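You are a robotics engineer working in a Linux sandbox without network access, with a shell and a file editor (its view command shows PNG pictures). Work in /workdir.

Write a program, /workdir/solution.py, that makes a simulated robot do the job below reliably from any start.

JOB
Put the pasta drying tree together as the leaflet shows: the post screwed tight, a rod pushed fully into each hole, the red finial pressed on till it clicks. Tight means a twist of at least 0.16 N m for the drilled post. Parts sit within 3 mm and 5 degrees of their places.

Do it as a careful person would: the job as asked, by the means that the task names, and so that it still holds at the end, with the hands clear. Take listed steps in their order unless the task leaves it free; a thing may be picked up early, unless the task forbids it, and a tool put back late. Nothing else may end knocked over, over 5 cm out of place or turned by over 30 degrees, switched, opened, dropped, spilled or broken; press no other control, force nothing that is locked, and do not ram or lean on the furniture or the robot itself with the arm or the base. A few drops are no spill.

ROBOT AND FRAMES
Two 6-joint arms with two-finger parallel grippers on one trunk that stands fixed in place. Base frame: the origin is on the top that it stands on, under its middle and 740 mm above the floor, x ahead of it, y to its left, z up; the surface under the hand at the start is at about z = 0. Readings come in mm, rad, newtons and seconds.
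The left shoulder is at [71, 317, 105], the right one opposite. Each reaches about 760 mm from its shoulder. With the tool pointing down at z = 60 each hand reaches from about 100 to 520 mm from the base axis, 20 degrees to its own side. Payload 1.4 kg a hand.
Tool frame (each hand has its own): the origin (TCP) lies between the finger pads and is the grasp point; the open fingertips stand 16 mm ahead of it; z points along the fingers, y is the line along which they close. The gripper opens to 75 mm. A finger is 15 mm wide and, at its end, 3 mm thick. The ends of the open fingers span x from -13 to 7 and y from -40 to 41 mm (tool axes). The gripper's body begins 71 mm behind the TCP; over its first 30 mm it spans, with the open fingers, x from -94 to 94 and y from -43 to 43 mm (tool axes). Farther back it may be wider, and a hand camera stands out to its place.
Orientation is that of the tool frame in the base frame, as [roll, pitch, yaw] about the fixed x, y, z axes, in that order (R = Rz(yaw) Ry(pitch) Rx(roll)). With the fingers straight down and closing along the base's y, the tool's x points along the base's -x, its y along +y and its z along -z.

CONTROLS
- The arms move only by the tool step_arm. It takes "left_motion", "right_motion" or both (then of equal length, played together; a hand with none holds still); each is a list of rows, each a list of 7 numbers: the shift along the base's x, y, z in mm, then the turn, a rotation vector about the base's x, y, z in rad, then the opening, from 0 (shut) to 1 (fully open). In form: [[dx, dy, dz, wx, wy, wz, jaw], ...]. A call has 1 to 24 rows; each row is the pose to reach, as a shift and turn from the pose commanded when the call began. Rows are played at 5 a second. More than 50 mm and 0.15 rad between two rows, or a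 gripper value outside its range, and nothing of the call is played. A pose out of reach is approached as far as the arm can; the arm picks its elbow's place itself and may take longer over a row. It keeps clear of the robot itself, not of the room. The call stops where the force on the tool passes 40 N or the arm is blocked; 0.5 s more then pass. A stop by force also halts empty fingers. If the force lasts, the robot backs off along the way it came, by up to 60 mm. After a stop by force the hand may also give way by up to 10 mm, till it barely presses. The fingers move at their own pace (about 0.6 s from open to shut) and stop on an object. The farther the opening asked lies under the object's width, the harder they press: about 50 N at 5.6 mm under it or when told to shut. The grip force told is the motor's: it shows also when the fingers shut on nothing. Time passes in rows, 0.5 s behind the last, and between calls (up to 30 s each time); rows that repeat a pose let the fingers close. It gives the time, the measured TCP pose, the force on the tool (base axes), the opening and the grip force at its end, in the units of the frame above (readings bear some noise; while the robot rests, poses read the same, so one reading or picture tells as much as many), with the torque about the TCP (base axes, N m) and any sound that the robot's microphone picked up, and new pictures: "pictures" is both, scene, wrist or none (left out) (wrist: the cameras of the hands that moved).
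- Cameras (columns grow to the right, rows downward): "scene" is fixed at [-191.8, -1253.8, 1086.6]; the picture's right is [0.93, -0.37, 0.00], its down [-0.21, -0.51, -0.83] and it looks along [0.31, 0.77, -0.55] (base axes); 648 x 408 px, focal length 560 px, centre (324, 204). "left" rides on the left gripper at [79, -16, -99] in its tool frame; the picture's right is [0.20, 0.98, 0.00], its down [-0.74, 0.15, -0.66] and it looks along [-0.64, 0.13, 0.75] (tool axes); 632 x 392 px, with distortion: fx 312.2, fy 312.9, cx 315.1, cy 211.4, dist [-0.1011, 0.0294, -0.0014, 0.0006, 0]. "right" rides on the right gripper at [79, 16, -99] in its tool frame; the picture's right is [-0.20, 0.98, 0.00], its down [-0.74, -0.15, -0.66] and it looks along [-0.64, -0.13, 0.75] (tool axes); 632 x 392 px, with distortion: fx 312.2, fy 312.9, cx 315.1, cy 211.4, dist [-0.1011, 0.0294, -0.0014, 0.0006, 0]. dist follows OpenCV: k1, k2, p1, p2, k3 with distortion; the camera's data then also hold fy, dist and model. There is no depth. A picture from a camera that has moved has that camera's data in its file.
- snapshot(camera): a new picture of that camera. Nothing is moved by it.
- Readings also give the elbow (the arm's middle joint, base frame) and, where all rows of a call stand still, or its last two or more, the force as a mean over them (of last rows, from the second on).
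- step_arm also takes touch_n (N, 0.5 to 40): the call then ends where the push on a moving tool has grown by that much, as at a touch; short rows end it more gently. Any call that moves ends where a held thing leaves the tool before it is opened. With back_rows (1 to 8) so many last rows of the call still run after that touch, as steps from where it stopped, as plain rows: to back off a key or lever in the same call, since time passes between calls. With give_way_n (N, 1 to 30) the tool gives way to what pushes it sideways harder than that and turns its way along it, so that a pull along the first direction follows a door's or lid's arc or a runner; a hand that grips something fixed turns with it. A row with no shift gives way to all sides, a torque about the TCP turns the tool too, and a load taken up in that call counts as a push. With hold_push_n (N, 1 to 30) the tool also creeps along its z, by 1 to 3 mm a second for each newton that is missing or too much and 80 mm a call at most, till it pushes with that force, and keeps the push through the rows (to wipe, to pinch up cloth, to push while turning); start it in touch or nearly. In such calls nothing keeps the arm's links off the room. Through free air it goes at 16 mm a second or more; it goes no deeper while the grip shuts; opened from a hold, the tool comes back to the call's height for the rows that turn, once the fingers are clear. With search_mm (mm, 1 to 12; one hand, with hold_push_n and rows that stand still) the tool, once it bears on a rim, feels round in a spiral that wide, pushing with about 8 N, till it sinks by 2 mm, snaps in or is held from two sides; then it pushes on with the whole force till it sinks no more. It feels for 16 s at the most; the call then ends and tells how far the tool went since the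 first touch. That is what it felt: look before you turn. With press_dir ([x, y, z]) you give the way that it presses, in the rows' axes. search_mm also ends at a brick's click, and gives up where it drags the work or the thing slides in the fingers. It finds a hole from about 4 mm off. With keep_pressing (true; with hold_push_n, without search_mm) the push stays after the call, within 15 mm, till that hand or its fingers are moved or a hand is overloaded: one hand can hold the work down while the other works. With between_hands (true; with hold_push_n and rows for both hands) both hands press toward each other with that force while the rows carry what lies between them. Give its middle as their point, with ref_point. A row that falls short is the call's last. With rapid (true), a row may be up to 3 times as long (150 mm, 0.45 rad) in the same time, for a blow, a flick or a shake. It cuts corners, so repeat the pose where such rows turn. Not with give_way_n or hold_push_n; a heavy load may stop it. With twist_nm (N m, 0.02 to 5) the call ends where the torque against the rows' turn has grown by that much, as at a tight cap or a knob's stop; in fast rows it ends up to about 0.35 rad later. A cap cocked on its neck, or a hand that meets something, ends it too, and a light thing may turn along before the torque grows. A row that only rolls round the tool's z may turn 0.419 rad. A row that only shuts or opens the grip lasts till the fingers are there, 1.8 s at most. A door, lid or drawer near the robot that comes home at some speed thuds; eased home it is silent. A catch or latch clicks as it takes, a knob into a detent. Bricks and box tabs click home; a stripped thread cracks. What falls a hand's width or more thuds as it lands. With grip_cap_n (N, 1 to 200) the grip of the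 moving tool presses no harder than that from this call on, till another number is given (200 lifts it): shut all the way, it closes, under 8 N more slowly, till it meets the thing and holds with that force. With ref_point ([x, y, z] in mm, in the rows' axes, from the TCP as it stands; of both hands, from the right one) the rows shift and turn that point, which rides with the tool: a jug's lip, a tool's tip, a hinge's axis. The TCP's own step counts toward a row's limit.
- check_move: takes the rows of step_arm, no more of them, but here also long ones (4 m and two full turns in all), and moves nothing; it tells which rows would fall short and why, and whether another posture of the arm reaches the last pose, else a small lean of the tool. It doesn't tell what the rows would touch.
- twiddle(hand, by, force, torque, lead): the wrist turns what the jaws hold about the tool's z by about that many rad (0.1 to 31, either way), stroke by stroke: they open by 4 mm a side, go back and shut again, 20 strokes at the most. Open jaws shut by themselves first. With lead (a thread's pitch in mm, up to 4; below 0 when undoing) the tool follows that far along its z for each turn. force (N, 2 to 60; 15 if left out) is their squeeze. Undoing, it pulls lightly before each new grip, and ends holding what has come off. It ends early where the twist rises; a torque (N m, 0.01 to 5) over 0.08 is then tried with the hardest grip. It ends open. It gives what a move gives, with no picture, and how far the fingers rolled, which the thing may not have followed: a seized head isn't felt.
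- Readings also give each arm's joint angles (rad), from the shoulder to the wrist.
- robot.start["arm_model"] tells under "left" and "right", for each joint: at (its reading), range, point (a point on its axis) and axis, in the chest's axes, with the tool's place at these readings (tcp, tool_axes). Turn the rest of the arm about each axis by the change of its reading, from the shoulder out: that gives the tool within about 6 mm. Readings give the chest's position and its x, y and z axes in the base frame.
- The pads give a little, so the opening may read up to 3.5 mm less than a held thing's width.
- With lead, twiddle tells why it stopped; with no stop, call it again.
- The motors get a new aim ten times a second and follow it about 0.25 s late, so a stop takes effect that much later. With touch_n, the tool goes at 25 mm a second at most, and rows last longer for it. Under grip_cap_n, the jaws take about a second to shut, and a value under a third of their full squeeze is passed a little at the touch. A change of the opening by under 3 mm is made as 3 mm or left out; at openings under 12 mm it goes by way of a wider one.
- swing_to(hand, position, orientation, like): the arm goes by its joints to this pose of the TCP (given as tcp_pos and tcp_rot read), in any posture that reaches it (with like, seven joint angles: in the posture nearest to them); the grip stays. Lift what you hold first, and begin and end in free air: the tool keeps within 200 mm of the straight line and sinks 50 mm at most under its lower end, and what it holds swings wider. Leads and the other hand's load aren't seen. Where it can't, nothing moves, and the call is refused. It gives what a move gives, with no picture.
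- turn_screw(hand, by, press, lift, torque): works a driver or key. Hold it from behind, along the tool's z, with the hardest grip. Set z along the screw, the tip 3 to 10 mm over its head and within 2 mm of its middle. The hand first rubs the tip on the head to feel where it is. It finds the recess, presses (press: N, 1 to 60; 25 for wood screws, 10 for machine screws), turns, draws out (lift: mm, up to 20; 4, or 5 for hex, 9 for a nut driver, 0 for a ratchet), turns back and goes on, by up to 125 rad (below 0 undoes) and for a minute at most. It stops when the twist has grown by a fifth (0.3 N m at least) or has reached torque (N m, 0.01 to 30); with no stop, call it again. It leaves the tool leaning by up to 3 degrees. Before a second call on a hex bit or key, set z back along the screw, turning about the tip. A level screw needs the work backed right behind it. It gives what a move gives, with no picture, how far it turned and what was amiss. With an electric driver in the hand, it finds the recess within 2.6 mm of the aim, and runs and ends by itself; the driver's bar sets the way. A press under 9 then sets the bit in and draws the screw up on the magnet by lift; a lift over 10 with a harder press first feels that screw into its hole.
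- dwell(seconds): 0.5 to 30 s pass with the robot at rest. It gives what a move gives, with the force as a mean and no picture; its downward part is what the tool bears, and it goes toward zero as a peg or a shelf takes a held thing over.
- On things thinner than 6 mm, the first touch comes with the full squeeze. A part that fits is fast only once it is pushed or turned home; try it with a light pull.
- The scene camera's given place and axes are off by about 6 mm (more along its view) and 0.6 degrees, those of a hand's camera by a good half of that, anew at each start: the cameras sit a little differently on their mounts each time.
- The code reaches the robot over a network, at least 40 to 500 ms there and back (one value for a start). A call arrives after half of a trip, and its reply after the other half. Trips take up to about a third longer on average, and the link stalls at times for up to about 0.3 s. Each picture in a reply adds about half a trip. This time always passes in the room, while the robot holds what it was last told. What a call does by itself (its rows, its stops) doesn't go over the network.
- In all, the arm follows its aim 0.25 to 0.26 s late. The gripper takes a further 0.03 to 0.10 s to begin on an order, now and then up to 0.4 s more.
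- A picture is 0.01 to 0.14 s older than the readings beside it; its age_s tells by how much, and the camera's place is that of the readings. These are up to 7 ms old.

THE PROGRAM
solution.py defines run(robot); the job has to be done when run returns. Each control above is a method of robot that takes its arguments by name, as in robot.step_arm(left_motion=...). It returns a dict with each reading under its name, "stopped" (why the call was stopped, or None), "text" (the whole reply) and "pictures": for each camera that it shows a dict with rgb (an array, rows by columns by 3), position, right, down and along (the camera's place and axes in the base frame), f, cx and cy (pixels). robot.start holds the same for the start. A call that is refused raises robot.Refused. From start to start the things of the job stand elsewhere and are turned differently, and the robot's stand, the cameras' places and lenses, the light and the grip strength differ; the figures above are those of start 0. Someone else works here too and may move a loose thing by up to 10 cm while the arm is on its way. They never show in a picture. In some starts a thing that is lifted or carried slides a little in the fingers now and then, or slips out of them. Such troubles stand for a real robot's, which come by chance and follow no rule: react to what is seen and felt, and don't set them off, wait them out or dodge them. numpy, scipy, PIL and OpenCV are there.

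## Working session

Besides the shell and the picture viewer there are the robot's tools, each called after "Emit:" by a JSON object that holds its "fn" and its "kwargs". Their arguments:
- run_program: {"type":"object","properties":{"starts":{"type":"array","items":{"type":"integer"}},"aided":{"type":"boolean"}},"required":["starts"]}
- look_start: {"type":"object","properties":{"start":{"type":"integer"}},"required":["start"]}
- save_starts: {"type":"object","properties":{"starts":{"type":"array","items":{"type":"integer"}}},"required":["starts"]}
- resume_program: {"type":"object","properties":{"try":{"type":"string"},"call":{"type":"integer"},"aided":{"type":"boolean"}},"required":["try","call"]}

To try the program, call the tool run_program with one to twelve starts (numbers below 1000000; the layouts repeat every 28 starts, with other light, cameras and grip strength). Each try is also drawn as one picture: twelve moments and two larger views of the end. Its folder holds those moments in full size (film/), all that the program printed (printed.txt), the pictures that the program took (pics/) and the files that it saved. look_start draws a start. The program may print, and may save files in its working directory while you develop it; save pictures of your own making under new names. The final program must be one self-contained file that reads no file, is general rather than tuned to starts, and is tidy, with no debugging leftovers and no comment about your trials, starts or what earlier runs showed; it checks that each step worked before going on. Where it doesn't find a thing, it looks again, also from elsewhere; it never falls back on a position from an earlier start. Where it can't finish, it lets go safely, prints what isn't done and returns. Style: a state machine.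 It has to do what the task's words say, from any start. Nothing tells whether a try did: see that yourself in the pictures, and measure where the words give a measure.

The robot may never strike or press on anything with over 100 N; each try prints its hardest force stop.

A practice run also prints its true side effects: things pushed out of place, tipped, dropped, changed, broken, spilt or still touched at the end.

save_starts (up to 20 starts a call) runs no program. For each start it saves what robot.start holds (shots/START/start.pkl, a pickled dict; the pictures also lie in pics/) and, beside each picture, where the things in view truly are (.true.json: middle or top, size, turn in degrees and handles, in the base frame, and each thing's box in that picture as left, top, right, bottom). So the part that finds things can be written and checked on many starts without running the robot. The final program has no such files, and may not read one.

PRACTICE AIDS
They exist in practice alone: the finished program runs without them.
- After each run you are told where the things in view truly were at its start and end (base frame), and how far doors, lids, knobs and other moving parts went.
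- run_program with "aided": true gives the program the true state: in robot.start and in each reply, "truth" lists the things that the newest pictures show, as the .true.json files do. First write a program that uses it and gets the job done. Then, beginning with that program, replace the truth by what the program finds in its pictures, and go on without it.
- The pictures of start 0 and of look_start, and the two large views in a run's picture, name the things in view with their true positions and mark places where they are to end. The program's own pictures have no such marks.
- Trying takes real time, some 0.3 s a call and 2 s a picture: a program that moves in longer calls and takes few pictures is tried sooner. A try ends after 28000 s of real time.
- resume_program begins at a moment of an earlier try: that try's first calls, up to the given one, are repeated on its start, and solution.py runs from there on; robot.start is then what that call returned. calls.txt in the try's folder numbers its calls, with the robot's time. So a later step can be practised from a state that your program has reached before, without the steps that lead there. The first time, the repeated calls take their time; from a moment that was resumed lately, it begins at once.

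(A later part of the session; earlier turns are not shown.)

```bash
cd /workdir && cat src/d_survey.py src/e_vision.py
```

```text
# ------------------------------------------------------------ the first look

HOME = np.array([0, -0.2, -0.2, 1.35, 0, 0])
SURVEY = {
    "left": np.array([
        [0.77, 0.0, -0.53, 1.34, -0.22, 1.58], [0.62, 0.12, -0.02, 1.33, 0.49, 1.77],
        [0.03, -0.61, 0.26, 1.29, 0.68, 1.72], [-0.66, -0.57, 0.61, 1.19, 0.91, 1.65],
        [-0.85, -0.18, 0.85, 0.11, 1.03, 1.81], [-0.51, 0.26, 0.09, 0.9, 1.11, 1.21],
        [-0.54, 0.61, -1.08, 0.81, 0.6, 1.76], [-0.46, -0.42, 0.3, 1.28, -0.04, 1.25],
        [-0.91, -0.58, 0.71, 0.9, -0.01, -1.24], [-0.67, -0.41, -0.01, 1.17, 0.19, -1.62],
        [1.39, -0.01, -0.07, 1.25, -0.81, -1.82], [0.81, -0.56, 0.44, 1.27, -1.11, -1.1],
        [0.35, -0.29, -0.1, 1.41, -0.6, -1.18], [-0.1, 0.41, -0.12, 1.07, -1.06, -1.08],
        [0.41, 0.82, -1.06, 1.36, -1.11, -0.44], [1.01, -0.29, 0.24, 1.37, -0.51, 0.48]]),
    "right": np.array([
        [-0.99, -0.11, -0.12, 1.22, 0.27, -1.56], [-0.65, -0.65, -0.16, 1.34, -0.02, -1.69],
        [0.05, -0.47, 0.17, 1.35, -0.72, -1.64], [0.5, -0.01, 0.48, 0.56, -1.14, -1.8],
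        [0.96, -0.33, 0.4, 1.16, -0.82, -1.64], [1.06, -0.22, -0.12, 1.37, -0.5, -1.28],
        [0.36, 0.49, -0.78, 1.34, 0.13, -1.73], [0.86, -0.69, 0.13, 1.3, 0.32, 1.25],
        [0.39, -0.25, -0.12, 1.41, 0.12, 1.26], [0.52, -0.67, 0.25, 1.37, -0.3, 1.54],
        [-0.41, 0.41, -0.56, 1.33, 1.07, 1.84], [0.29, -0.42, 0.94, 0.26, 1.08, 1.48],
        [-0.23, -0.6, 0.86, 0.61, 1.04, 1.53], [-0.52, -0.65, 0.83, 1.09, 1.09, 1.1],
        [-0.98, -0.46, 0.76, 1.11, 0.87, 0.36], [-0.95, 0.07, 0.04, 1.13, 0.97, 0.05]]),
}


def survey(rig):
    """Takes both hand cameras through varied postures over the table; returns the shots."""
    shots = []
    for stop in [dict.fromkeys(HANDS, HOME)] + [dict(zip(HANDS, qs)) for qs in zip(*SURVEY.values())] + \
            [dict.fromkeys(HANDS, HOME)]:
        rig.play({h: rig.rows(h, np.linspace(rig.arms[h].q, stop[h], 6)[1:]) for h in HANDS})
        shots += [(h, arm.motors, arm.way, rig.look(h, 12)) for h, arm in rig.arms.items()]
    return shots


# ----------------------------------------------------------------- the parts
# Each part has its own axes, with z along it. The origin is the middle of the foot's top face,
# the post's threaded end, the middle of a rod and the middle of the finial's ball.

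FOOT_RADIUS, FOOT_HEIGHT, FOOT_BEVEL, WASHER_RADIUS, STUD_LENGTH, THREAD_LENGTH = 85.0, 24.0, 5.0, 17.0, 16.0, 5.0
POST_RADIUS, POST_LENGTH, POST_BEVEL, PEG_LENGTH = 21.0, 275.0, 2.0, 12.0
HOLES, HOLE_RADIUS, HOLE_DEPTH, FIRST_HOLE, HOLE_RISE, HOLE_STEP = 9, 6.9, 32.0, 112.0, 18.0, 40 * DEG
ROD_RADIUS, ROD_LENGTH = 6.0, 170.0
BALL_RADIUS = 18.0


def hole_mouth(k):
    return POST_RADIUS * level(k * HOLE_STEP) + EZ * (FIRST_HOLE + k * HOLE_RISE)


def hole_axis(k):
    return level(k * HOLE_STEP)


def hole_frame(k):
    """Axes at a hole's mouth: x across, y up the post and z out of the hole."""
    return pose(np.column_stack([np.cross(EZ, hole_axis(k)), EZ, hole_axis(k)]), hole_mouth(k))


def seated_rod(k, proud=0.0):
    return hole_frame(k) @ pose(p=EZ * (ROD_LENGTH / 2 - HOLE_DEPTH + proud))


def rod_ends(T):
    return apply(T, [-EZ * ROD_LENGTH / 2, EZ * ROD_LENGTH / 2])


# An outline is an array (n, 3, 3) of points, each with its tangent and its direction out of the material.

def ring(count):
    a = (np.arange(count) + 0.5) * 2 * np.pi / count
    return np.c_[np.cos(a), np.sin(a), np.zeros(count)]


def side_outline(eye, radius, z0, z1, count):
    swing = np.arccos(min(1.0, radius / max(norm(eye[:2]), 1e-6)))
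    sides = [level(heading(eye) + s * swing) for s in (-1, 1)]
    return np.array([[radius * out + z * EZ, EZ, out] for out in sides for z in np.linspace(z0, z1, count)])


def rim_outline(eye, radius, z, up, count):
    out = ring(count)
    points = radius * out + z * EZ
    on_edge = (((eye - points) * out).sum(1) > 0) != ((eye[2] - z) * up > 0)
    return np.stack([points, np.cross(EZ, out), out + up * EZ], 1)[on_edge]


def bevel_outline(eye, radius, z, bevel, count):
    out = ring(count)
    upper, lower = (radius - bevel) * out + z * EZ, radius * out + (z - bevel) * EZ
    slope_seen = ((eye - lower) * (out + EZ)).sum(1) > 0
    edges = [(upper, slope_seen != (eye[2] > z)), (lower, slope_seen != (((eye - lower) * out).sum(1) > 0))]
    return np.vstack([np.stack([points, np.cross(EZ, out), out + EZ], 1)[on_edge] for points, on_edge in edges])


def moved_outline(T, outline):
    return outline @ T[:3, :3].T + np.outer([1, 0, 0], T[:3, 3])


def rod_outline(eye):
    half = ROD_LENGTH / 2
    return np.vstack([side_outline(eye, ROD_RADIUS, 4 - half, half - 4, 28)] +
                     [rim_outline(eye, ROD_RADIUS - 0.6, s * (half - 0.3), s, 12) for s in (-1, 1)])


def foot_outline(eye):
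    out = ring(32)
    washer = np.stack([WASHER_RADIUS * out, np.cross(EZ, out), -out], 1)[out @ unit(eye * [1, 1, 0]) > -0.9]
    return np.vstack([washer, bevel_outline(eye, FOOT_RADIUS, 0, FOOT_BEVEL, 60),
                      rim_outline(eye, FOOT_RADIUS, -FOOT_HEIGHT, -1, 40)])


def hole_outline(eye, k):
    out = level(k * HOLE_STEP)
    across, circle = np.cross(EZ, out), ring(16)
    aside = HOLE_RADIUS * circle[:, :1]
    radial = np.sqrt(POST_RADIUS ** 2 - aside ** 2)
    points = radial * out + aside * across + (hole_mouth(k)[2] + HOLE_RADIUS * circle[:, 1:2]) * EZ
    facing = (unit(eye - points) * points * [1, 1, 0]).sum(1) > 0.4 * POST_RADIUS
    return np.stack([points, np.roll(points, 1, 0) - np.roll(points, -1, 0), hole_mouth(k) - points], 1)[facing]


def post_outline(eye, holes):
    return np.vstack([side_outline(eye, POST_RADIUS, 5, POST_LENGTH - 5, 40), rim_outline(eye, POST_RADIUS - 0.4, 0.4, -1, 24),
                      bevel_outline(eye, POST_RADIUS, POST_LENGTH, POST_BEVEL, 24)] + [hole_outline(eye, k) for k in holes])


class Part:
    """A kind of part: its outline, a capsule that fills it, and how it feels in the hand."""

    def __init__(self, name, outline, solid=None, bright=0.0, width=0.0, weight=0.0):
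        self.name, self.outline, self.solid, self.bright = name, outline, solid, bright
        self.width, self.weight = width, weight

    def capsules(self, T):
        return [] if self.solid is None else [moved_capsule(T, self.solid)]

    def centred(self, grip):
        """Its pose in tool axes once the pads have shut on it, turned about itself to share the tool's y."""
        z = unit(grip[:3, 2] * [1, 0, 1])
        return pose(np.column_stack([np.cross(EY, z), EY, z]), grip[:3, 3] * [1, 0, 1])


def drilled(holes):
    """The post with these holes showing."""
    return Part("post", lambda eye: post_outline(eye, holes), capsule(EZ * 10, EZ * 267, POST_RADIUS), 0.0, 41.3, 1.8)


def ball_outline(eye):
    distance = max(norm(eye), BALL_RADIUS + 1)
    out = ring(36) @ frame_along(eye).T
    points = BALL_RADIUS * (out * np.sqrt(1 - (BALL_RADIUS / distance) ** 2) + unit(eye) * BALL_RADIUS / distance)
    return np.stack([points, np.cross(eye, out), out], 1)


FOOT = Part("foot", foot_outline)
POST, BARE_POST = drilled(()), drilled(range(HOLES))
POST_SIDES = Part("post", lambda eye: side_outline(eye, POST_RADIUS, 20, POST_LENGTH - 20, 40), POST.solid)
ROD = Part("rod", rod_outline, capsule(-EZ * 81, EZ * 81, ROD_RADIUS + 0.5), 1.0, 10.8, 0.12)
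ROD_SIDES = Part("rod", lambda eye: side_outline(eye, ROD_RADIUS, -60, 60, 16), ROD.solid, 1.0)
BALL = Part("finial", ball_outline, capsule(np.zeros(3), np.zeros(3), BALL_RADIUS))


# ---------------------------------------------------- fitting parts to edges

def tint(colour):
    """Log ratios of green to red and blue to green, which shading changes little."""
    return np.diff(np.log(colour + 8), axis=-1)


def common_shift(score, steps, normal, span):
    """The offsets that one shift of the whole outline gives, where the most edges lie under it."""
    wide = ndimage.uniform_filter1d(ndimage.maximum_filter1d(np.minimum(score, 0.3), 3 + 2 * int(span / 8), 1), 3, 1)
    axis = np.arange(-np.floor(span), span + 0.01)
    shifts = np.stack(np.meshgrid(axis, axis), -1).reshape(-1, 2)
    shifts = shifts[norm(shifts, axis=1) <= span]
    offsets = shifts @ normal.T
    index = np.clip(np.round(2 * (offsets - steps[0])).astype(int), 0, len(steps) - 1)
    total = wide[np.arange(len(normal)), index].sum(1) * (1 - 0.15 * (shifts ** 2).sum(1) / span ** 2)
    return offsets[total.argmax()]


def edge_offsets(view, outline, reach, bright, screens):
    """Looks across an outline for the true edge.

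    Returns the points seen, their normals in the picture, the offsets in pixels and how distinct each edge is."""
    points = outline[:, 0]
    uv = view.project(points)
    normal = unit(view.project(points + 0.1 * unit(outline[:, 1])) - uv)[:, ::-1] * [1, -1]
    normal *= np.sign(((view.project(points + 0.1 * unit(outline[:, 2])) - uv) * normal).sum(1))[:, None]
    seen = view.sees(uv) & view.sees(uv + 3 * normal) & view.sees(uv - 3 * normal) & ~hidden(view.eye, points, screens)
    points, uv, normal = points[seen], uv[seen], normal[seen]
    if len(points) < 6:
        return points[:0], normal[:0], np.zeros(0), np.zeros(0)
    scale = view.f[0] / np.maximum((points - view.eye) @ view.camera[:3, 2], 30)
    span = np.clip(reach * scale, 1.5, 36)[:, None]
    steps = np.arange(-np.ceil(span.max()) - 3, np.ceil(span.max()) + 3.1, 0.5)
    line = uv[:, None] + steps[:, None] * normal[:, None]
    profile = sum(view.sample(line + s * (normal[:, None, ::-1] * [1, -1])) for s in (-1, 0, 1)) / 3
    inside = np.median(tint(view.sample(uv - normal * np.maximum(2.5, 4 * scale)[:, None])), 0)
    alike = np.exp(-((tint(profile) - inside) ** 2).sum(-1) / (2 * (0.1 + 0.2 * abs(inside[0])) ** 2))
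    light = np.log(profile[..., :2].sum(-1) + 30)
    inner, outer = slice(0, -10), slice(10, None)
    jump = norm(profile[:, 3:-7] - profile[:, 7:-3], axis=-1) / np.sqrt(profile.mean((1, 2))[:, None] + 20) / 10
    fitting = 0.1 + 0.1 * alike[:, inner] + np.maximum(alike[:, inner] - alike[:, outer], 0)
    fitting += bright * np.clip(light[:, inner] - light[:, outer], 0, 0.5) * (0.5 + 0.5 * alike[:, inner])
    steps, row = steps[5:-5], np.arange(len(points))
    sharp = np.maximum(jump - 0.7 * ndimage.median_filter(jump, (1, 21), mode="nearest"), 0) if len(steps) > 21 else jump
    score = np.sqrt(sharp) * fitting * view.sees(line[:, outer]) * view.sees(line[:, inner])
    centre = 0.0
    if np.median(span) > 5:
        centre, span = common_shift(score, steps, normal, np.median(span))[:, None], 1.5 + span / 4
    score = score * np.exp(-0.5 * ((steps - centre) / span) ** 2) * (abs(steps - centre) <= span)
    best = score.argmax(1)
    distinct = np.clip(score[row, best] / 0.15, 0, 1)
    near = np.clip(best[:, None] + np.arange(-2, 3), 1, len(steps) - 2)
    best = near[row, jump[row[:, None], near].argmax(1)]
    a, b, c = (jump[row, best + i] for i in (-1, 0, 1))
    return points, normal, steps[best] + 0.5 * np.clip((c - a) / np.maximum(2 * (2 * b - a - c), 1e-6), -1, 1), distinct


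class Body:
    """Something whose pose is to be fitted: a part, or a hand with its views.

    spread is how far off T may be, or how far it may have slipped on its carrier: shifts and turns about
    a point, in its own axes. After the fit, share and count tell how many of its edge points agree."""

    def __init__(self, part, T, spread, about=(0, 0, 0), views=(), carrier=None):
        self.part, self.T, self.about = part, T, np.asarray(about, float)
        self.spread = np.maximum(np.broadcast_to(spread, 6), 1e-5)
        self.views = [copy.copy(view) for view in views]
        self.moved_by = [self] + (carrier.moved_by if carrier else [])
        self.share, self.count, self.cov = 0.0, 0, None

    def plain(self, share=0.6, count=20):
        return self.share > share and self.count >= count

    def motion(self, points):
        """How points that ride on it move with each of its six freedoms: an array (n, 6, 3)."""
        axes = np.broadcast_to(self.T[:3, :3].T, (len(points), 3, 3))
        return np.concatenate([axes, np.cross(axes, (points - apply(self.T, self.about))[:, None])], 1)


def relative_motion(bodies, part, base, points):
    return np.concatenate([((b in part.moved_by) - (b in base.moved_by)) * b.motion(points) for b in bodies], 1)


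def edge_equations(bodies, reach):
    """For each edge point: offset, weight, scale, noise, body, outline and how the offset follows each freedom."""
    found = []
    for (i, body), base in itertools.product(enumerate(bodies), bodies):
        for view in base.views if body.part else ():
            screens = view.screens + [c for b in bodies if b.part and b is not body for c in b.part.capsules(b.T)]
            outline = moved_outline(body.T, body.part.outline(apply(inv(body.T), view.eye)))
            points, normal, offset, distinct = edge_offsets(view, outline, reach, body.part.bright, screens)
            if len(points):
                slope = ((view.project(points[:, None] + 0.05 * np.eye(3)) - view.project(points)[:, None]) *
                         normal[:, None]).sum(-1) / 0.05
                rows = np.einsum("nij,nj->ni", relative_motion(bodies, body, base, points), slope)
                scale = norm(slope, axis=1)
                found.append(np.c_[offset, distinct, scale, np.hypot(0.6, view.doubt * scale),
                                   np.tile([i, len(found)], (len(rows), 1)), rows])
    return found


def fit_together(bodies, reaches):
    """Moves the bodies until their outlines lie on the edges in the views.

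    Blur and shading swell or shrink an outline a little, so each has that freedom too."""
    spread = np.concatenate([b.spread for b in bodies])
    x = np.zeros(len(spread))
    for reach in reaches:
        found = edge_equations(bodies, reach)
        if not found:
            break
        table, swell = np.vstack(found), np.zeros(len(found))
        offset, weight, scale, noise, owner, outline = table[:, :6].T
        J = np.c_[table[:, 6:], outline[:, None] == np.arange(len(found))]
        prior, dx = np.diag(np.r_[spread, swell + 0.6] ** -2), np.zeros(J.shape[1])
        for wide in (reach, reach / 2, reach / 4, reach / 8, 0, 0):
            miss = (offset - J @ dx) / np.hypot(noise, wide * scale)
            w = weight / noise ** 2 / (1 + (miss / 1.5) ** 2) ** 2 / 4
            cov = inv(J.T @ (w[:, None] * J) + prior)
            dx = cov @ (J.T @ (w * offset) - prior @ np.r_[x, swell])
        x += dx[:len(x)]
        moves = {b: b.T @ shifted(turned(np.eye(4), rot(d[3:]), b.about), d[:3]) @ inv(b.T)
                 for b, d in zip(bodies, dx[:len(x)].reshape(-1, 6))}
        for i, body in enumerate(bodies):
            agree = ((abs(miss) < 2) & (weight > 0.3))[owner == i]
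            body.count, body.share = int(agree.sum()), agree.sum() / max(len(agree), 1)
            body.cov = cov[6 * i:6 * i + 6, 6 * i:6 * i + 6]
            for mover in body.moved_by:
                body.T = moves[mover] @ body.T
                for view in body.views:
                    view.place(moves[mover] @ view.camera)


def trusted(*views):
    return Body(None, np.eye(4), 0, views=views)


def loose(view):
    """A view as a body, free to move as far as two readings of an arm's pose can disagree."""
    body = Body(None, view.camera, [2.5, 2.5, 2.5, 0.01, 0.01, 0.01], views=[view])
    body.views[0].doubt = 0.15
    return body


def fit(views, part, T, spread, reaches=(6, 4, 2, 1.5), about=(0, 0, 0)):
    body = Body(part, T, spread, about)
    fit_together([body, trusted(*views)], reaches)
    return body


# ------------------------------------------------- finding parts on the table

def ramp(x, a, b):
    return np.clip((x - a) / (b - a), 0, 1)


def stained(colour):
    """How much a colour looks like the orange wood of the foot and the post."""
    t = tint(colour)
    return ramp(t[..., 0], -0.33, -0.45) * ramp(t[..., 1] - 0.15 * t[..., 0], 0.0, -0.08)


def red(colour):
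    t = tint(colour)
    return ramp(t[..., 0], -0.45, -0.7) * ramp(t[..., 1] - 0.7 * t[..., 0], 0.14, 0.26)


def vote(views, points, measure, least=1.0):
    """The mean of a measure of colour over the views that see each point."""
    total, count = np.zeros(points.shape[:-1]), np.zeros(points.shape[:-1])
    for view in views:
        uv = view.project(points)
        seen = view.sees(uv)
        total += seen * measure(view.sample(uv))
        count += seen
    return total / np.maximum(count, least)


def table_grid(step, z, middle=(420, 0), half=(400, 860)):
    x, y = np.meshgrid(*(m + np.arange(-h, h + 0.1, step) for m, h in zip(middle, half)), indexing="ij")
    return np.stack([x, y, np.full(x.shape, float(z))], -1)


def disc(radius):
    a = np.arange(-int(radius), int(radius) + 1)
    mask = (np.hypot(a, a[:, None]) <= radius).astype(float)
    return mask / mask.sum()


def peaks(score, size, floor, most):
    found = np.argwhere((score == ndimage.maximum_filter(score, size)) & (score > floor))
    return [tuple(i) for i in sorted(found, key=lambda i: -score[tuple(i)])[:most]]


def find_foot(views):
    grid = table_grid(5, FOOT_HEIGHT)
    wood = vote(views, grid, stained, min(2, len(views)))
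    score = 2 * cv2.filter2D(wood, -1, disc(17)) - 1.3 * cv2.filter2D(wood, -1, disc(24))
    fits = [fit(views, FOOT, pose(p=grid[i]), [20, 20, 6, 0.015, 0.015, 0], (16, 10, 5, 3, 2))
            for i in peaks(score, 21, 0.25, 4)]
    return max((f for f in fits if f.share > 0.45 and f.count > 25), key=lambda f: f.count * f.share, default=None)


def foot_grain(view, T, screens):
    """The fine pattern of the foot's top face, by radius and degree; 0 where it is hidden."""
    points = T[:3, 3] + np.multiply.outer(np.arange(30, 76), ring(360))
    uv = view.project(points)
    seen = view.sees(uv) & ~hidden(view.eye, points, view.screens + screens) & (stained(view.sample(uv)) > 0.1)
    light = np.log(view.sample(uv).sum(-1) + 30)
    fine, coarse = (ndimage.gaussian_filter(light, size, mode=("nearest", "wrap")) for size in (1, 3))
    return np.clip(fine - coarse, -0.03, 0.03) * ndimage.minimum_filter(seen, 13, mode=("nearest", "wrap"))


def grain_turn(before, after):
    """How far the foot has turned clockwise between two pictures of its grain."""
    turns = np.arange(-20, 150)
    pairs = ((before, np.roll(after, turn, 1)) for turn in turns)
    alike = [(a * b).sum() / np.sqrt((a[b != 0] ** 2).sum() * (b[a != 0] ** 2).sum() + 0.01) for a, b in pairs]
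    #: say('  grain', turns[np.argmax(alike)], max(alike), alike[20], (before != 0).mean())
    return turns[np.argmax(alike)] * DEG


def hole_contrast(views, T, turns, holes=range(HOLES)):
    """For each turn of the post about its axis, how well dark spots lie where its holes would be."""
    around = np.add.outer(turns, np.array(holes) * HOLE_STEP)[..., None] + np.array([0, 0.15, -0.15, 0, 0, 0, 0])
    z = (FIRST_HOLE + np.array(holes) * HOLE_RISE)[:, None] + np.array([0, 0, 0, 3, -3, 12, -12])
    out = np.stack([np.cos(around), np.sin(around), 0 * around], -1)
    points = apply(T, POST_RADIUS * out + z[..., None] * EZ)
    total = np.zeros(len(turns))
    for view in views:
        uv = view.project(points)
        light = np.log(view.sample(uv)[..., 0] + 8)
        facing = ramp((unit(view.eye - points[:, :, 0]) * (out[:, :, 0] @ T[:3, :3].T)).sum(-1), 0.3, 0.6)
        dark = np.clip(light[..., 5:].min(-1) - light[..., :5].mean(-1), 0, 0.8) - 0.15
        total += (dark * facing * view.sees(uv).all(-1) * ~hidden(view.eye, points[:, :, 0], view.screens)).sum(1)
    return total


def with_holes(views, T, holes=range(HOLES)):
    turns = np.arange(0, 360, 3) * DEG
    contrast = hole_contrast(views, T, turns, holes)
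    return contrast.max(), T @ pose(rot(EZ * turns[contrast.argmax()]))


def bar(length, width, a):
    r = np.arange(-34, 35)
    along, across = r[:, None] * np.cos(a) + r * np.sin(a), r * np.cos(a) - r[:, None] * np.sin(a)
    mask = ramp(abs(along), length / 2 + 0.5, length / 2 - 0.5) * ramp(abs(across), width / 2 + 0.5, width / 2 - 0.5)
    return mask / mask.sum()


def find_lying_post(views):
    grid, turns = table_grid(5, 30), np.arange(0, 180, 4) * DEG
    wood = vote(views, grid, stained, min(2, len(views)))
    score = np.array([cv2.filter2D(wood, -1, 1.6 * (bar(55, 8, a) - bar(61, 20, a))) for a in turns])
    middle, fits = EZ * POST_LENGTH / 2, []
    for i in peaks(score.max(0), 21, 0.2, 4):
        T = pose(frame_along(level(turns[score[(slice(None), *i)].argmax()])), grid[i]) @ pose(p=-middle)
        spread = [15, 15, 20, 0.08, 0.08, 0.2]
        rough = fit(views, POST_SIDES, T, spread, (14, 8, 4), about=middle)
        if rough.share > 0.3:
            ways = [rough.T @ turned(pose(p=EZ * slide), rot(EX * flip), middle)
                    for flip in (0, np.pi) for slide in range(-24, 25, 4)]
            contrast, T = max((with_holes(views, way) for way in ways), key=lambda found: found[0])
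            if contrast > 0.6:
                fits.append(fit(views, BARE_POST, T, spread, (4, 3, 2), about=middle))
    return max((f for f in fits if f.share > 0.4 and f.count > 30), key=lambda f: f.count * f.share, default=None)


def paleness(colour):
    light = np.log(colour + 15)
    return light[..., 1] + 0.3 * (light[..., 0] - light[..., 2])


def rod_streaks(view):
    """Pale streaks of a rod's size in one view, as pairs of ends at a middling height."""
    step, height = 2.5, 18.0
    reach = min(400.0, 2.2 * (view.eye[2] - height))
    grid = table_grid(step, height, view.eye[:2], (reach, reach))
    uv = view.project(grid)
    seen = view.sees(uv) & (norm(grid[..., :2] - view.eye[:2], axis=-1) < reach)
    flat = np.dstack([cv2.GaussianBlur(paleness(view.sample(uv)), (0, 0), 0.7), seen]).astype(np.float32)
    size, turns, scores = flat.shape[0], np.arange(0, 180, 4), []
    for a in turns:
        M = cv2.getRotationMatrix2D(((size - 1) / 2, (size - 1) / 2), float(-a), 1)
        pale, known = cv2.split(cv2.warpAffine(flat, M, (size, size)))
        flanks = [np.minimum(np.roll(pale, 4 * s, 1), np.roll(pale, 6 * s, 1)) for s in (-1, 1)]
        ridge = np.clip(pale - np.maximum(*flanks), -0.1, 0.3) * known * np.roll(known, 6, 1) * np.roll(known, -6, 1)
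        scores.append(cv2.warpAffine(cv2.blur(ridge, (3, 56)), M, (size, size), flags=cv2.WARP_INVERSE_MAP | cv2.INTER_LINEAR))
    scores = np.array(scores)
    best = scores.max(0)
    return [(best[i], grid[i] + np.outer([-60, 60], level(turns[scores[(slice(None), *i)].argmax()] * DEG)))
            for i in peaks(best, 11, 0.07, 14)]


def rod_contrast(views, points, way):
    """How much paler than both its flanks a rod through these points would be, and the views that tell."""
    total, count = np.zeros(points.shape[:-1]), np.zeros(points.shape[:-1])
    for view in views:
        aside = unit(np.cross(way, view.eye - points))
        uv = view.project(points + np.multiply.outer([-9.5, -2.5, 2.5, 9.5], aside))
        pale, seen = paleness(view.sample(uv)), view.sees(uv).all(0)
        total += seen * np.clip(pale[1:3].mean(0) - np.maximum(pale[0], pale[3]), -0.1, 0.3)
        count += seen
    return total, count


def nearest_views(views, points, most):
    scores = [v.sees(v.project(points)).mean() * unit(v.eye - points.mean(0))[2] ** 2 / norm(v.eye - points.mean(0))
              for v in views]
    return [views[i] for i in np.argsort(scores)[::-1][:most] if scores[i] > 0]


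def rod_from_streak(view, ends, views):
    views = nearest_views(views, np.linspace(*ends, 7), 8)
    heights = np.array([(a, b) for a in range(2, 45, 3) for b in range(2, 45, 3) if abs(a - b) < 28], float)
    options = view.eye + (ends - view.eye) * ((heights - view.eye[2]) / (ends[:, 2] - view.eye[2]))[..., None]
    ways = unit(options[:, 1] - options[:, 0])
    total, _ = rod_contrast(views, np.linspace(options[:, 0], options[:, 1], 14), ways)
    best = (total.sum(0) - 0.002 * (abs(heights - 18).sum(1) + abs(heights[:, 0] - heights[:, 1]))).argmax()
    T = pose(frame_along(ways[best]), options[best].mean(0))
    spread = [8, 8, 15, 0.1, 0.1, 0]
    rough = fit(views, ROD_SIDES, T, spread, (5, 3))
    if rough.share < 0.3:
        return None
    slides = np.arange(-200, 201, 2.5)
    total, count = rod_contrast(views, apply(rough.T, np.outer(slides, EZ)), rough.T[:3, 2])
    gain = ndimage.uniform_filter1d((total - 0.07 * count) / np.maximum(count, 1), 68, mode="constant")
    found = fit(views, ROD, rough.T @ pose(p=EZ * slides[gain.argmax()]), spread, (5, 3, 2))
    axis = np.linspace(*rod_ends(found.T), 20)
    green, blue = (np.median(vote(views, axis, lambda c, i=i: tint(c)[..., i])) for i in (0, 1))
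    beech = -0.42 < green < 0.05 and -0.65 < blue < -0.06
    return found if beech and gain.max() > 0.02 and found.share > 0.5 and found.count > 25 and -6 < axis[:, 2].min() < 45 else None


def same_rod(A, B):
    return np.median(norm(apply(inv(A), np.linspace(*rod_ends(B), 9))[:, :2], axis=1)) < 9 and abs(apply(inv(A), B[:3, 3])[2]) < 150


def find_rods(views, most=40):
    streaks = sorted(((score, i, ends) for i, v in enumerate(views) for score, ends in rod_streaks(v)), key=lambda s: -s[0])
    found = []
    for _, i, ends in streaks:
        line = np.linspace(ends.mean(0), ends.mean(0) + unit(views[i].eye - ends.mean(0)) * 90, 30) - \
            unit(views[i].eye - ends.mean(0)) * 35
        if found and capsule_gaps(line, [capsule(*rod_ends(f.T), 0) for f in found]).min() < 9:
            continue
        rod = rod_from_streak(views[i], ends, views)
        if rod is not None:
            twins = [f for f in found if same_rod(f.T, rod.T)]
            found = [f for f in found if f not in twins] + [max(twins + [rod], key=lambda f: f.count * f.share)]
        most -= 1
        if not most:
            break
    return found


def find_ball(views):
    """The finial as a red ball that lies on the table or on a board."""
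    guesses = []
    for view in views:
        mask = cv2.morphologyEx((red(cv2.blur(view.colour, (3, 3))) > 0.5).astype(np.uint8), cv2.MORPH_OPEN, np.ones((3, 3)))
        for blob in cv2.findContours(mask, cv2.RETR_EXTERNAL, cv2.CHAIN_APPROX_NONE)[0]:
            if len(blob) > 20:
                middle = view.on_plane(np.array(cv2.minEnclosingCircle(blob)[0]), 22)
                size = norm(np.cross(view.rays(blob[:, 0]), middle - view.eye), axis=1)
                if 13 < size.max() < 28 and norm(middle[:2]) < 1100:
                    guesses.append((size.std() + norm(middle - view.eye) / 100, middle))
    fits, tried = [], []
    for _, middle in sorted(guesses, key=lambda g: g[0]):
        if len(tried) < 12 and all(norm(middle - other) > 10 for other in tried):
            tried.append(middle)
            near = nearest_views(views, middle + 18 * ring(6), 8)
            ball = fit(near, BALL, pose(p=middle), [20, 20, 8, 0, 0, 0], (10, 6, 3, 2))
            centre = ball.T[:3, 3]
            rings = [(v, centre + np.multiply.outer([10, 27], ring(16) @ frame_along(v.eye - centre).T)) for v in near]
            counts = sum(v.sees(v.project(p)).sum(1) for v, p in rings) + np.full(2, 1e-6)
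            within, beyond = sum(vote([v], p, red).sum(1) for v, p in rings) / counts
            if within - beyond > 0.55 and ball.share > 0.45 and ball.count > 14 and 5 < centre[2] < 60:
                fits.append(ball)
    return max(fits, key=lambda f: f.count * f.share, default=None)


def upright(views):
    """The direction that the room's upright edges share, which is close to the arms' own z."""
    planes, lengths = [], []
    for view in views:
        lines = cv2.createLineSegmentDetector().detect(cv2.cvtColor(view.rgb, cv2.COLOR_RGB2GRAY))[0]
        lines = np.zeros((0, 2, 2)) if lines is None else lines.reshape(-1, 2, 2).astype(float)
        lines = lines[(norm(lines[:, 0] - lines[:, 1], axis=1) > 30) & view.sees(lines).all(1)]
        if len(lines):
            rays = view.rays(lines)
            planes.append(unit(np.cross(rays[:, 0], rays[:, 1])))
            lengths.append(norm(lines[:, 0] - lines[:, 1], axis=1))
    lean = np.zeros(2)
    if planes:
        planes, lengths = np.vstack(planes), np.concatenate(lengths)
        for tolerance in (0.02, 0.012, 0.008, 0.005, 0.004, 0.004):
            w = np.minimum(lengths / 80, 1) ** 2 / (1 + (planes @ np.r_[lean, 1] / tolerance) ** 2) ** 2
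            lean = -np.linalg.solve(planes[:, :2].T @ (w[:, None] * planes[:, :2]) + 0.3 * np.eye(2),
                                    planes[:, :2].T @ (w * planes[:, 2]))
    return unit(np.r_[lean, 1])
```

```bash
cd /workdir && cat src/f_world.py src/g_hands.py
```

```text
# ------------------------------------------------------------- planning moves

LOW_THINGS = 45.0
JOINT_COST = np.array([2.0, 2, 1.5, 1.3, 1.3, 1.2])
COMMAND_LOW, COMMAND_HIGH = Q_LOW + [0.03, 0.03, 0.45, 0.03, 0.13, 0.03], Q_HIGH - [0.03, 0.03, 0.03, 0.03, 0.13, 0.03]


def clutter_spheres(points, heights):
    """Spheres round the clusters of spots that stand higher than the parts on the table."""
    points = points[(heights > LOW_THINGS + 25) & (norm(points[:, :2], axis=1) < 1000)]
    points = points[(cdist(points, points) < 35).sum(1) > 2]
    kept = points[np.unique(np.round(points / 35), axis=0, return_index=True)[1]]
    return np.c_[kept, np.full(len(kept), 28.0)]


class World:
    """The table and what stands on it, for keeping the arms clear of them and of each other."""

    def __init__(self, rig):
        self.rig, self.arms = rig, rig.arms
        self.up, self.base = EZ, np.zeros(3)
        self.things = {}
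        self.clutter = NOTHING
        self.random = np.random.default_rng(0)

    def height(self, points):
        return (points - self.base) @ self.up

    def body(self, hand, q, width, held):
        centres, radii = arm_spheres(hand, q, width, held)
        return np.c_[centres[0], radii]

    def gaps(self, hand, qs, width=None, held=None, other=None, touch=(), floor=LOW_THINGS, things=None):
        """The least clearance of each posture. The fingers and their load may meet the things named in touch."""
        arm = self.arms[hand]
        centres, radii = arm_spheres(hand, qs, arm.width if width is None else width, arm.held if held is None else held)
        gaps = self.height(centres) - floor
        if "table" in touch:
            gaps[:, FIRST_FINGER_BALL:] = 1e3
        for name, capsules in (self.things if things is None else things).items():
            part = slice(FIRST_FINGER_BALL if name in touch else None)
            gaps[:, part] = np.minimum(gaps[:, part], capsule_gaps(centres[:, part], capsules))
        gaps = np.minimum(gaps, capsule_gaps(centres, FIXTURES[:2]))
        tool = centres[:, FIRST_TOOL_BALL:]
        own = norm(tool[:, :, None] - centres[:, None, :FOREARM_MIDDLE], axis=-1) - radii[:FOREARM_MIDDLE]
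        gaps[:, FIRST_TOOL_BALL:] = np.min([gaps[:, FIRST_TOOL_BALL:], capsule_gaps(tool, FIXTURES[2:]), own.min(-1)], 0)
        mate = self.arms[OTHER[hand]]
        balls = np.vstack([self.clutter, self.body(mate.hand, mate.q, mate.width, mate.held) if other is None else other])
        if len(balls):
            gaps = np.minimum(gaps, (cdist(centres.reshape(-1, 3), balls[:, :3]) - balls[:, 3]).min(1).reshape(gaps.shape))
        return (gaps - radii).min(1)

    def route(self, hand, goal, margin=18.0, **allow):
        """A path of joint angles that keeps clear, by way of random postures if need be."""
        start = self.arms[hand].q
        ends = np.array([start, goal])
        tight = np.minimum(self.gaps(hand, ends, **allow) - 3, margin)
        if tight[1] < -6:
            raise Trouble(f"no room for the {hand} arm")

        def dense(a, b):
            return np.linspace(a, b, int(abs((b - a) * JOINT_COST).max() / 0.07) + 2)

        def free(qs):
            away = abs((qs[:, None] - ends) * JOINT_COST).max(2)
            return self.gaps(hand, qs, **allow) > np.minimum((tight + 25 * away).min(1), margin)

        seeds = np.vstack([ends, np.c_[ends[:, :1], [HOME[1:]] * 2], ends - [0, 0.35, 0.3, 0, 0, 0]])
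        for count in (0, 40, 150, 400):
            mix = self.random.dirichlet(np.full(6, 0.3), count) @ seeds
            mix += self.random.normal(0, 1, (count, 6)) * self.random.uniform(0.05, 0.2 + count / 1000, (count, 1))
            mix = np.clip(mix, Q_LOW + [0.2, 0.3, 0.3, 0.15, 0.3, 0.15], Q_HIGH - [0.2, 0.3, 0.2, 0.15, 0.3, 0.15])
            mix = mix[[self.reach(hand, fk(hand, q), like=q) is not None for q in mix]]
            nodes = np.vstack([ends, mix[free(mix)]]) if len(mix) else ends
            steps = abs((nodes[:, None] - nodes) * JOINT_COST)
            cost, cleared = steps.max(2) + 0.2 * steps.sum(2) + 0.1, set()
            for _ in range(count + 1):
                before = dijkstra(cost, indices=0, return_predecessors=True)[1]
                if before[1] < 0:
                    break
                legs = [(before[1], 1)]
                while legs[0][0]:
                    legs.insert(0, (before[legs[0][0]], legs[0][0]))
                for a, b in legs:
                    if (a, b) not in cleared and not free(dense(nodes[a], nodes[b])).all():
                        cost[a, b] = cost[b, a] = 0
                        break
                    cleared.add((a, b))
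                else:
                    return np.vstack([dense(nodes[a], nodes[b])[1:] for a, b in legs])
        raise Trouble(f"no clear way for the {hand} arm")

    def reach(self, hand, T, spare=0.06, like=None):
        """Joint angles for a tool pose, with something to spare to every limit; else None."""
        q = ik(hand, T)
        if q is None or abs(q[4]) > 1.41 - spare or q[2] < -1.1 + 2 * spare:
            return None
        if min(slack(q), slack(q - self.arms[hand].model.offset)) < spare:
            return None
        if norm((apply(T, [-44, 0, -166.3]) - ARM_BASE[hand])[:2]) < 70:
            return None
        return q if like is None or abs(q - like).max() < 0.5 else None

    def straight(self, hand, A, B, about=(0, 0, 0), spare=0.02):
        """Joint angles that carry a point of the tool straight from pose A to pose B; None if out of reach."""
        turn, a, b = rotvec(B[:3, :3] @ A[:3, :3].T), apply(A, about), apply(B, about)
        path = []
        for t in np.linspace(0, 1, int(max(norm(b - a) / 12, norm(turn) / 0.06)) + 2)[1:]:
            q = self.reach(hand, shifted(turned(A, rot(t * turn), a), t * (b - a)), spare, path[-1] if path else None)
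            if q is None:
                return None
            path.append(q)

    def approach(self, hand, T, back, margin=5.0, spare=0.08, **allow):
        """Joint angles from a step back, given in tool axes, up to a pose; None unless they are in reach and clear."""
        path = []
        for t in (0, 1, 0.5):
            path.append(self.reach(hand, T @ pose(p=t * back), spare))
            if path[-1] is None:
                return None
        path = np.roll(path, -1, 0)
        return path if self.gaps(hand, path, **allow).min() > margin else None

    def strength(self, hand, q, way, point):
        """How hard a point of the tool can push this way, before the command lies too far off or out of range."""
        give = joint_torques(hand, q, way, point) / STIFFNESS
        shift, turn = np.split(jacobian(hand, q) @ give, 2)
        behind = shift - 80 * np.cross(turn, fk(hand, q)[:3, 2])
        offset = self.arms[hand].model.offset
        room = np.where(give > 0, COMMAND_HIGH - q + np.minimum(offset, 0), q - COMMAND_LOW - np.maximum(offset, 0))
        return min(55 / norm(behind), 80 / norm(shift), (room / np.maximum(abs(give), 1e-9)).min())

    def screens(self, hand):
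        """What may stand between a hand's camera and the work: the other arm."""
        arm = self.arms[OTHER[hand]]
        centres, radii = arm_spheres(arm.hand, arm.q, arm.width)
        return list(np.c_[centres[0], centres[0], radii])

    def viewpoint(self, hand, points, distance, dislike, touch=()):
        """A clear posture from which the camera sees the points; dislike rates the direction from them to it."""
        arm, middle = self.arms[hand], np.mean(points, 0)
        screens = self.screens(hand) + [c for name, capsules in self.things.items() if name not in touch for c in capsules]
        options = []
        for attempt in range(6000):
            out = unit(self.random.normal(size=3))
            cost = dislike(out)
            if cost > 0.5 + attempt / 1500:
                continue
            far = self.random.uniform(0.9, 1.15 + attempt / 5000)
            axes = frame_along(-out) @ rot(EZ * self.random.uniform(0, 2 * np.pi)) @ rot([-0.2, 0, 0] + self.random.normal(0, 0.1, 3))
            camera = pose(axes, middle + out * distance * far)
            seen = apply(inv(camera), points)
            flat = seen[:, :2] / seen[:, 2:]
            if abs(flat[:, 0]).max() > 0.85 or flat[:, 1].min() < -0.62 or flat[:, 1].max() > 0.15:
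                continue
            q = self.reach(hand, camera @ inv(arm.model.mount), 0.1)
            if q is None:
                continue
            unseen = hidden(camera[:3, 3], points, screens).mean()
            options.append((cost + 2 * far + 5 * unseen + 0.25 * abs((q - arm.q) * JOINT_COST).max(), q))
            if len(options) % 40 == 0 and (self.gaps(hand, np.array([q for _, q in options])) > 18).sum() > 12:
                break
        options.sort(key=lambda option: option[0])
        return next((q for _, q in options if self.gaps(hand, q)[0] > 18), None)


# ------------------------------------------------------- what the hands can do

ASIDE = {h: np.array([0.7 * SIDE[h], -0.6, 0.2, 1.2, 0, 0]) for h in HANDS}
TABLE_SPOTS = np.array([[x, y, 15] for x in (140, 350, 560) for y in range(-660, 700, 220) if (x, y) != (140, 0)], float)

# A way to take a part: how much it is disliked, the tool's pose in the part's axes,
# the step back in tool axes from which the hand comes, and the opening with which it comes.
Grasp = collections.namedtuple("Grasp", "cost T back jaw")


def crosswise(along, around, pitch, depth):
    """A tool pose across a cylinder, in the cylinder's axes; the camera is towards its lower end.

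    The tool points the way around, dips by pitch towards that end, and has the axis depth ahead of its TCP."""
    z = level(around)
    return backed(pose(np.column_stack([-EZ, np.cross(EZ, z), z]) @ rot(EY * pitch), EZ * along), depth)


def elevation(out):
    return np.arcsin(out[2])


def nearer_hand(point):
    return min(HANDS, key=lambda hand: norm(point - ARM_BASE[hand]))


class Hands:
    """Planned moves, looks and grasps."""

    def __init__(self, robot):
        self.rig = Rig(robot)
        self.arms, self.world = self.rig.arms, World(self.rig)

    def carrier(self, part):
        return next((hand for hand in HANDS if self.arms[hand].part is part), None)

    def go(self, hand, q, jaw=None, **allow):
        """Moves through free air; the other hand makes way if it must and can."""
        if q is None:
            raise Trouble(f"the {hand} arm can't reach")
        self.withdraw(hand)
        allow["width"] = max(self.arms[hand].width, jaw or 0)
        other = OTHER[hand]
        if other not in self.rig.touching and not self.arms[other].part and \
                self.world.gaps(hand, q, **allow) < min(25, self.world.gaps(hand, q, other=NOTHING, **allow)):
            self.stand_aside(other)
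        self.rig.follow(hand, self.world.route(hand, q, **allow), 0.75 if self.arms[hand].part is POST else 1.0, jaw)

    def stand_aside(self, hand):
        if abs(self.arms[hand].q - ASIDE[hand]).max() > 0.1:
            self.withdraw(hand)
            self.rig.follow(hand, self.world.route(hand, ASIDE[hand]))

    def slide(self, hand, T, pace=0.4, **options):
        self.rig.follow(hand, self.world.straight(hand, self.arms[hand].pose, T, spare=0.0), pace, **options)

    def look(self, hand):
        view = self.rig.look(hand)
        view.screens = self.world.screens(hand)
        return view

    def look_at(self, hand, points, distance, dislike, touch=()):
        self.withdraw(hand)
        self.go(hand, self.world.viewpoint(hand, points, distance, dislike, touch), None if self.arms[hand].part else OPEN)
        return self.look(hand)

    def search(self, finder, near):
        """Looks over the table, ever farther from a place, till finder makes something of the views."""
        spots = TABLE_SPOTS + self.world.random.normal(0, 30, TABLE_SPOTS.shape) * [1, 1, 0]
        spots = [near * [1, 1, 0]] * 3 + sorted(spots, key=lambda spot: norm(spot - near))
        free = [hand for hand in HANDS if hand not in self.rig.touching and not self.arms[hand].part]
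        views = []
        for i, spot in enumerate(spots):
            hand = min(free, key=lambda h: norm(spot - ARM_BASE[h]))
            if OTHER[hand] in free:
                self.stand_aside(OTHER[hand])
            out = unit(EZ + 0.45 * level(2.1 * i))
            q = self.world.viewpoint(hand, spot + 70 * ring(5), 300, lambda o: 2 * angle(o, out))
            if q is not None:
                self.go(hand, q, OPEN)
                views.append(self.look(hand))
            if views and i in (2, 7, 14, len(spots) - 1):
                found = finder(views)
                if found:
                    return found
        raise Trouble("a part is nowhere to be seen")

    def close_on(self, hand, part, T, grasp):
        """Advances from the step back to a pose and grips there."""
        arm = self.arms[hand]
        arm.grasp = grasp
        self.rig.touching.add(hand)
        self.slide(hand, T, 0.3)
        self.rig.set_jaw(hand, 0)
        if not arm.holds(part):
            raise Trouble(f"the {hand} hand missed the {part.name}")

    def let_go(self, hand):
        arm = self.arms[hand]
        self.rig.set_jaw(hand, arm.grasp.jaw if arm.grasp else OPEN)
        arm.carry()

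    def withdraw(self, hand):
        """Backs out of a grasp, turning a little if the straight way is shut."""
        arm = self.arms[hand]
        if arm.grasp is None:
            return
        clear, ways = arm.pose @ pose(p=arm.grasp.back), []
        for size in np.linspace(0, 0.4, 80):
            turn = self.world.random.normal(0, size, 3) * [1, 0.6, 0.3]
            path = self.world.straight(hand, arm.pose, clear @ pose(rot(turn)), spare=0.0)
            if path is not None:
                gap = self.world.gaps(hand, path, held=NOTHING, touch=["table", "post", "rod"], floor=0).min()
                ways.append((min(gap, 6) - 10 * norm(turn), path))
        self.rig.follow(hand, max(ways, key=lambda way: way[0], default=(0, None))[1], 0.5, rest=0)
        arm.grasp = None
        self.rig.touching.discard(hand)

    def plan_pick(self, hand, part, T, grasps, neighbours):
        """The best liked grasp that a hand can make on a lying part, with its fingers clear of the neighbours."""
        best = None
        for grasp in sorted(grasps, key=lambda g: g.cost):
            if best and best.cost <= grasp.cost:
                break
            path = self.world.approach(hand, T @ grasp.T, grasp.back, 10, width=grasp.jaw, held=NOTHING, other=NOTHING,
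                                       touch=["table", "loose " + part.name], floor=25)
            if path is not None:
                centres, radii = arm_spheres(hand, path, grasp.jaw)
                cost = grasp.cost + max(0, 3 - (capsule_gaps(centres, neighbours) - radii).min()) / 2
                best = min(best or grasp._replace(cost=cost), grasp._replace(cost=cost), key=lambda g: g.cost)
        return best

    def pick(self, hand, part, T, grasp, refit):
        """Takes up a lying part, after a last look from close by. False if that look doesn't show it."""
        arm = self.arms[hand]
        self.go(hand, self.world.reach(hand, T @ grasp.T @ pose(p=grasp.back)), grasp.jaw, floor=35)
        T = refit(self.look(hand))
        if T is None:
            return False
        self.close_on(hand, part, T @ grasp.T, grasp)
        self.world.things.pop("loose " + part.name, None)
        arm.carry(part, part.centred(inv(arm.pose) @ T))
        arm.grasp = grasp._replace(back=(grasp.back + 60 * self.world.up @ arm.pose[:3, :3]) / 2)
        self.withdraw(hand)
        if not arm.holds(part):
            raise Trouble(f"the {part.name} didn't come along")
        return True

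    def plan_meeting(self, giver, offer):
        """Where the other hand can take a part over, by one of the grasps that offer() draws at random."""
        world, taker, grip = self.world, OTHER[giver], self.arms[giver].grip
        options = []
        for _ in range(5000):
            place = world.random.uniform([170, -330, 90], [480, 330, 260])
            axes = tool_axes(*world.random.uniform([-2, 0, -2.4], [2, 1.9, 2.4]))
            tool = pose(axes, place - axes @ grip[:3, 3])
            given = world.reach(giver, tool, 0.15)
            for _ in range(0 if given is None else 6):
                grasp = offer()
                taken = world.reach(taker, tool @ grip @ grasp.T, 0.15)
                if taken is not None:
                    strained = sum(max(0, 0.4 - slack(q)) + 0.15 * q[4] ** 2 for q in (given, taken))
                    travel = abs((given - self.arms[giver].q) * JOINT_COST).max()
                    options.append((grasp.cost + strained + 0.05 * travel + place[2] / 200 + abs(place[1]) / 600, tool, grasp))
        for _, tool, grasp in sorted(options, key=lambda option: option[0])[:400]:
            giving = world.approach(giver, tool, -55 * EZ, 20, width=OPEN, other=NOTHING)
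            if giving is None or world.approach(taker, tool @ grip @ grasp.T, grasp.back, 20, other=NOTHING) is None:
                continue
            bare = world.body(giver, giving[-1], self.arms[giver].width + 10, NOTHING)
            taking = world.approach(taker, tool @ grip @ grasp.T, grasp.back, 3, width=grasp.jaw, other=bare)
            if taking is not None and world.gaps(taker, taking, other=bare[:FIRST_FINGER_BALL]).min() > 18:
                return giving[-1], taking[0], grasp
        return None

    def hand_over(self, giver, meeting):
        given, waiting, grasp = meeting
        taker = OTHER[giver]
        giving, taking = self.arms[giver], self.arms[taker]
        part = giving.part
        self.go(giver, given)
        self.go(taker, waiting, grasp.jaw)
        seen = self.in_hand(giver)
        fit_together([seen, trusted(self.look(giver))], (10, 6, 3, 2))
        theirs = loose(self.look(giver))
        seen = Body(part, seen.T if seen.plain() else giving.pose @ giving.grip, seen.spread / 2, seen.about, carrier=theirs)
        fit_together([seen, theirs, trusted(self.look(taker))], (8, 5, 3, 2, 1.5))
        if not seen.plain():
            raise Trouble(f"the {part.name} isn't seen in the {giver} hand")
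        self.rig.touching.add(giver)
        self.close_on(taker, part, seen.T @ grasp.T, grasp)
        taking.carry(part, part.centred(inv(taking.pose) @ seen.T))
        taking.grasp, giving.grasp = None, Grasp(0, None, -55 * EZ, part.width + 20)
        self.let_go(giver)
        self.withdraw(giver)
        self.rig.touching.clear()
        if not taking.holds(part):
            raise Trouble(f"the {part.name} was lost between the hands")

    def enter(self, hand, measure, sunk):
        """Pecks at a seat till the carried part has sunk that far into it; returns what measure told last, and the depth.

        measure() tells the tool pose that puts the part on the seat's mouth, the way out, and the part's end in tool axes."""
        arm = self.arms[hand]
        arm.bias = np.zeros(6)

        def offset():
            mouth, out, end = told = measure()
            off = apply(arm.pose, end) - apply(mouth, end)
            #: say('  off', _n(self.rig), across(off, out), 'depth', -off @ out)
            return told, across(off, out), -off @ out

        mouth, out, end = measure()
        for _ in range(10):
            self.rig.creep(hand, shifted(mouth, 4 * out), out, end)
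            (mouth, out, end), aside, depth = offset()
            if norm(aside) > 1.8:
                continue
            self.rig.touching.add(hand)
            arm.grasp = Grasp(0, None, 25 * out @ arm.pose[:3, :3], arm.width + 25)
            self.rig.press(hand, out * (depth - 4) - aside / 2, [-2.5 * out], end)
            for drag in (2.0, 3.0, None):
                told, aside, depth = offset()
                if depth > sunk and norm(aside) < 2.5:
                    return told, depth
                if drag is None or norm(aside) > 5:
                    break
                self.rig.press(hand, np.zeros(3), [-unit(aside) * drag, np.zeros(3)], end)
            self.withdraw(hand)
        raise Trouble(f"the {arm.part.name} doesn't find its seat")

    def in_hand(self, hand):
        """The carried part as a body that may have slid between the pads."""
        arm = self.arms[hand]
        return Body(arm.part, arm.pose @ arm.grip, [4, 0.8, 4, 0.012, 0.08, 0.03], inv(arm.grip)[:3, 3])
```

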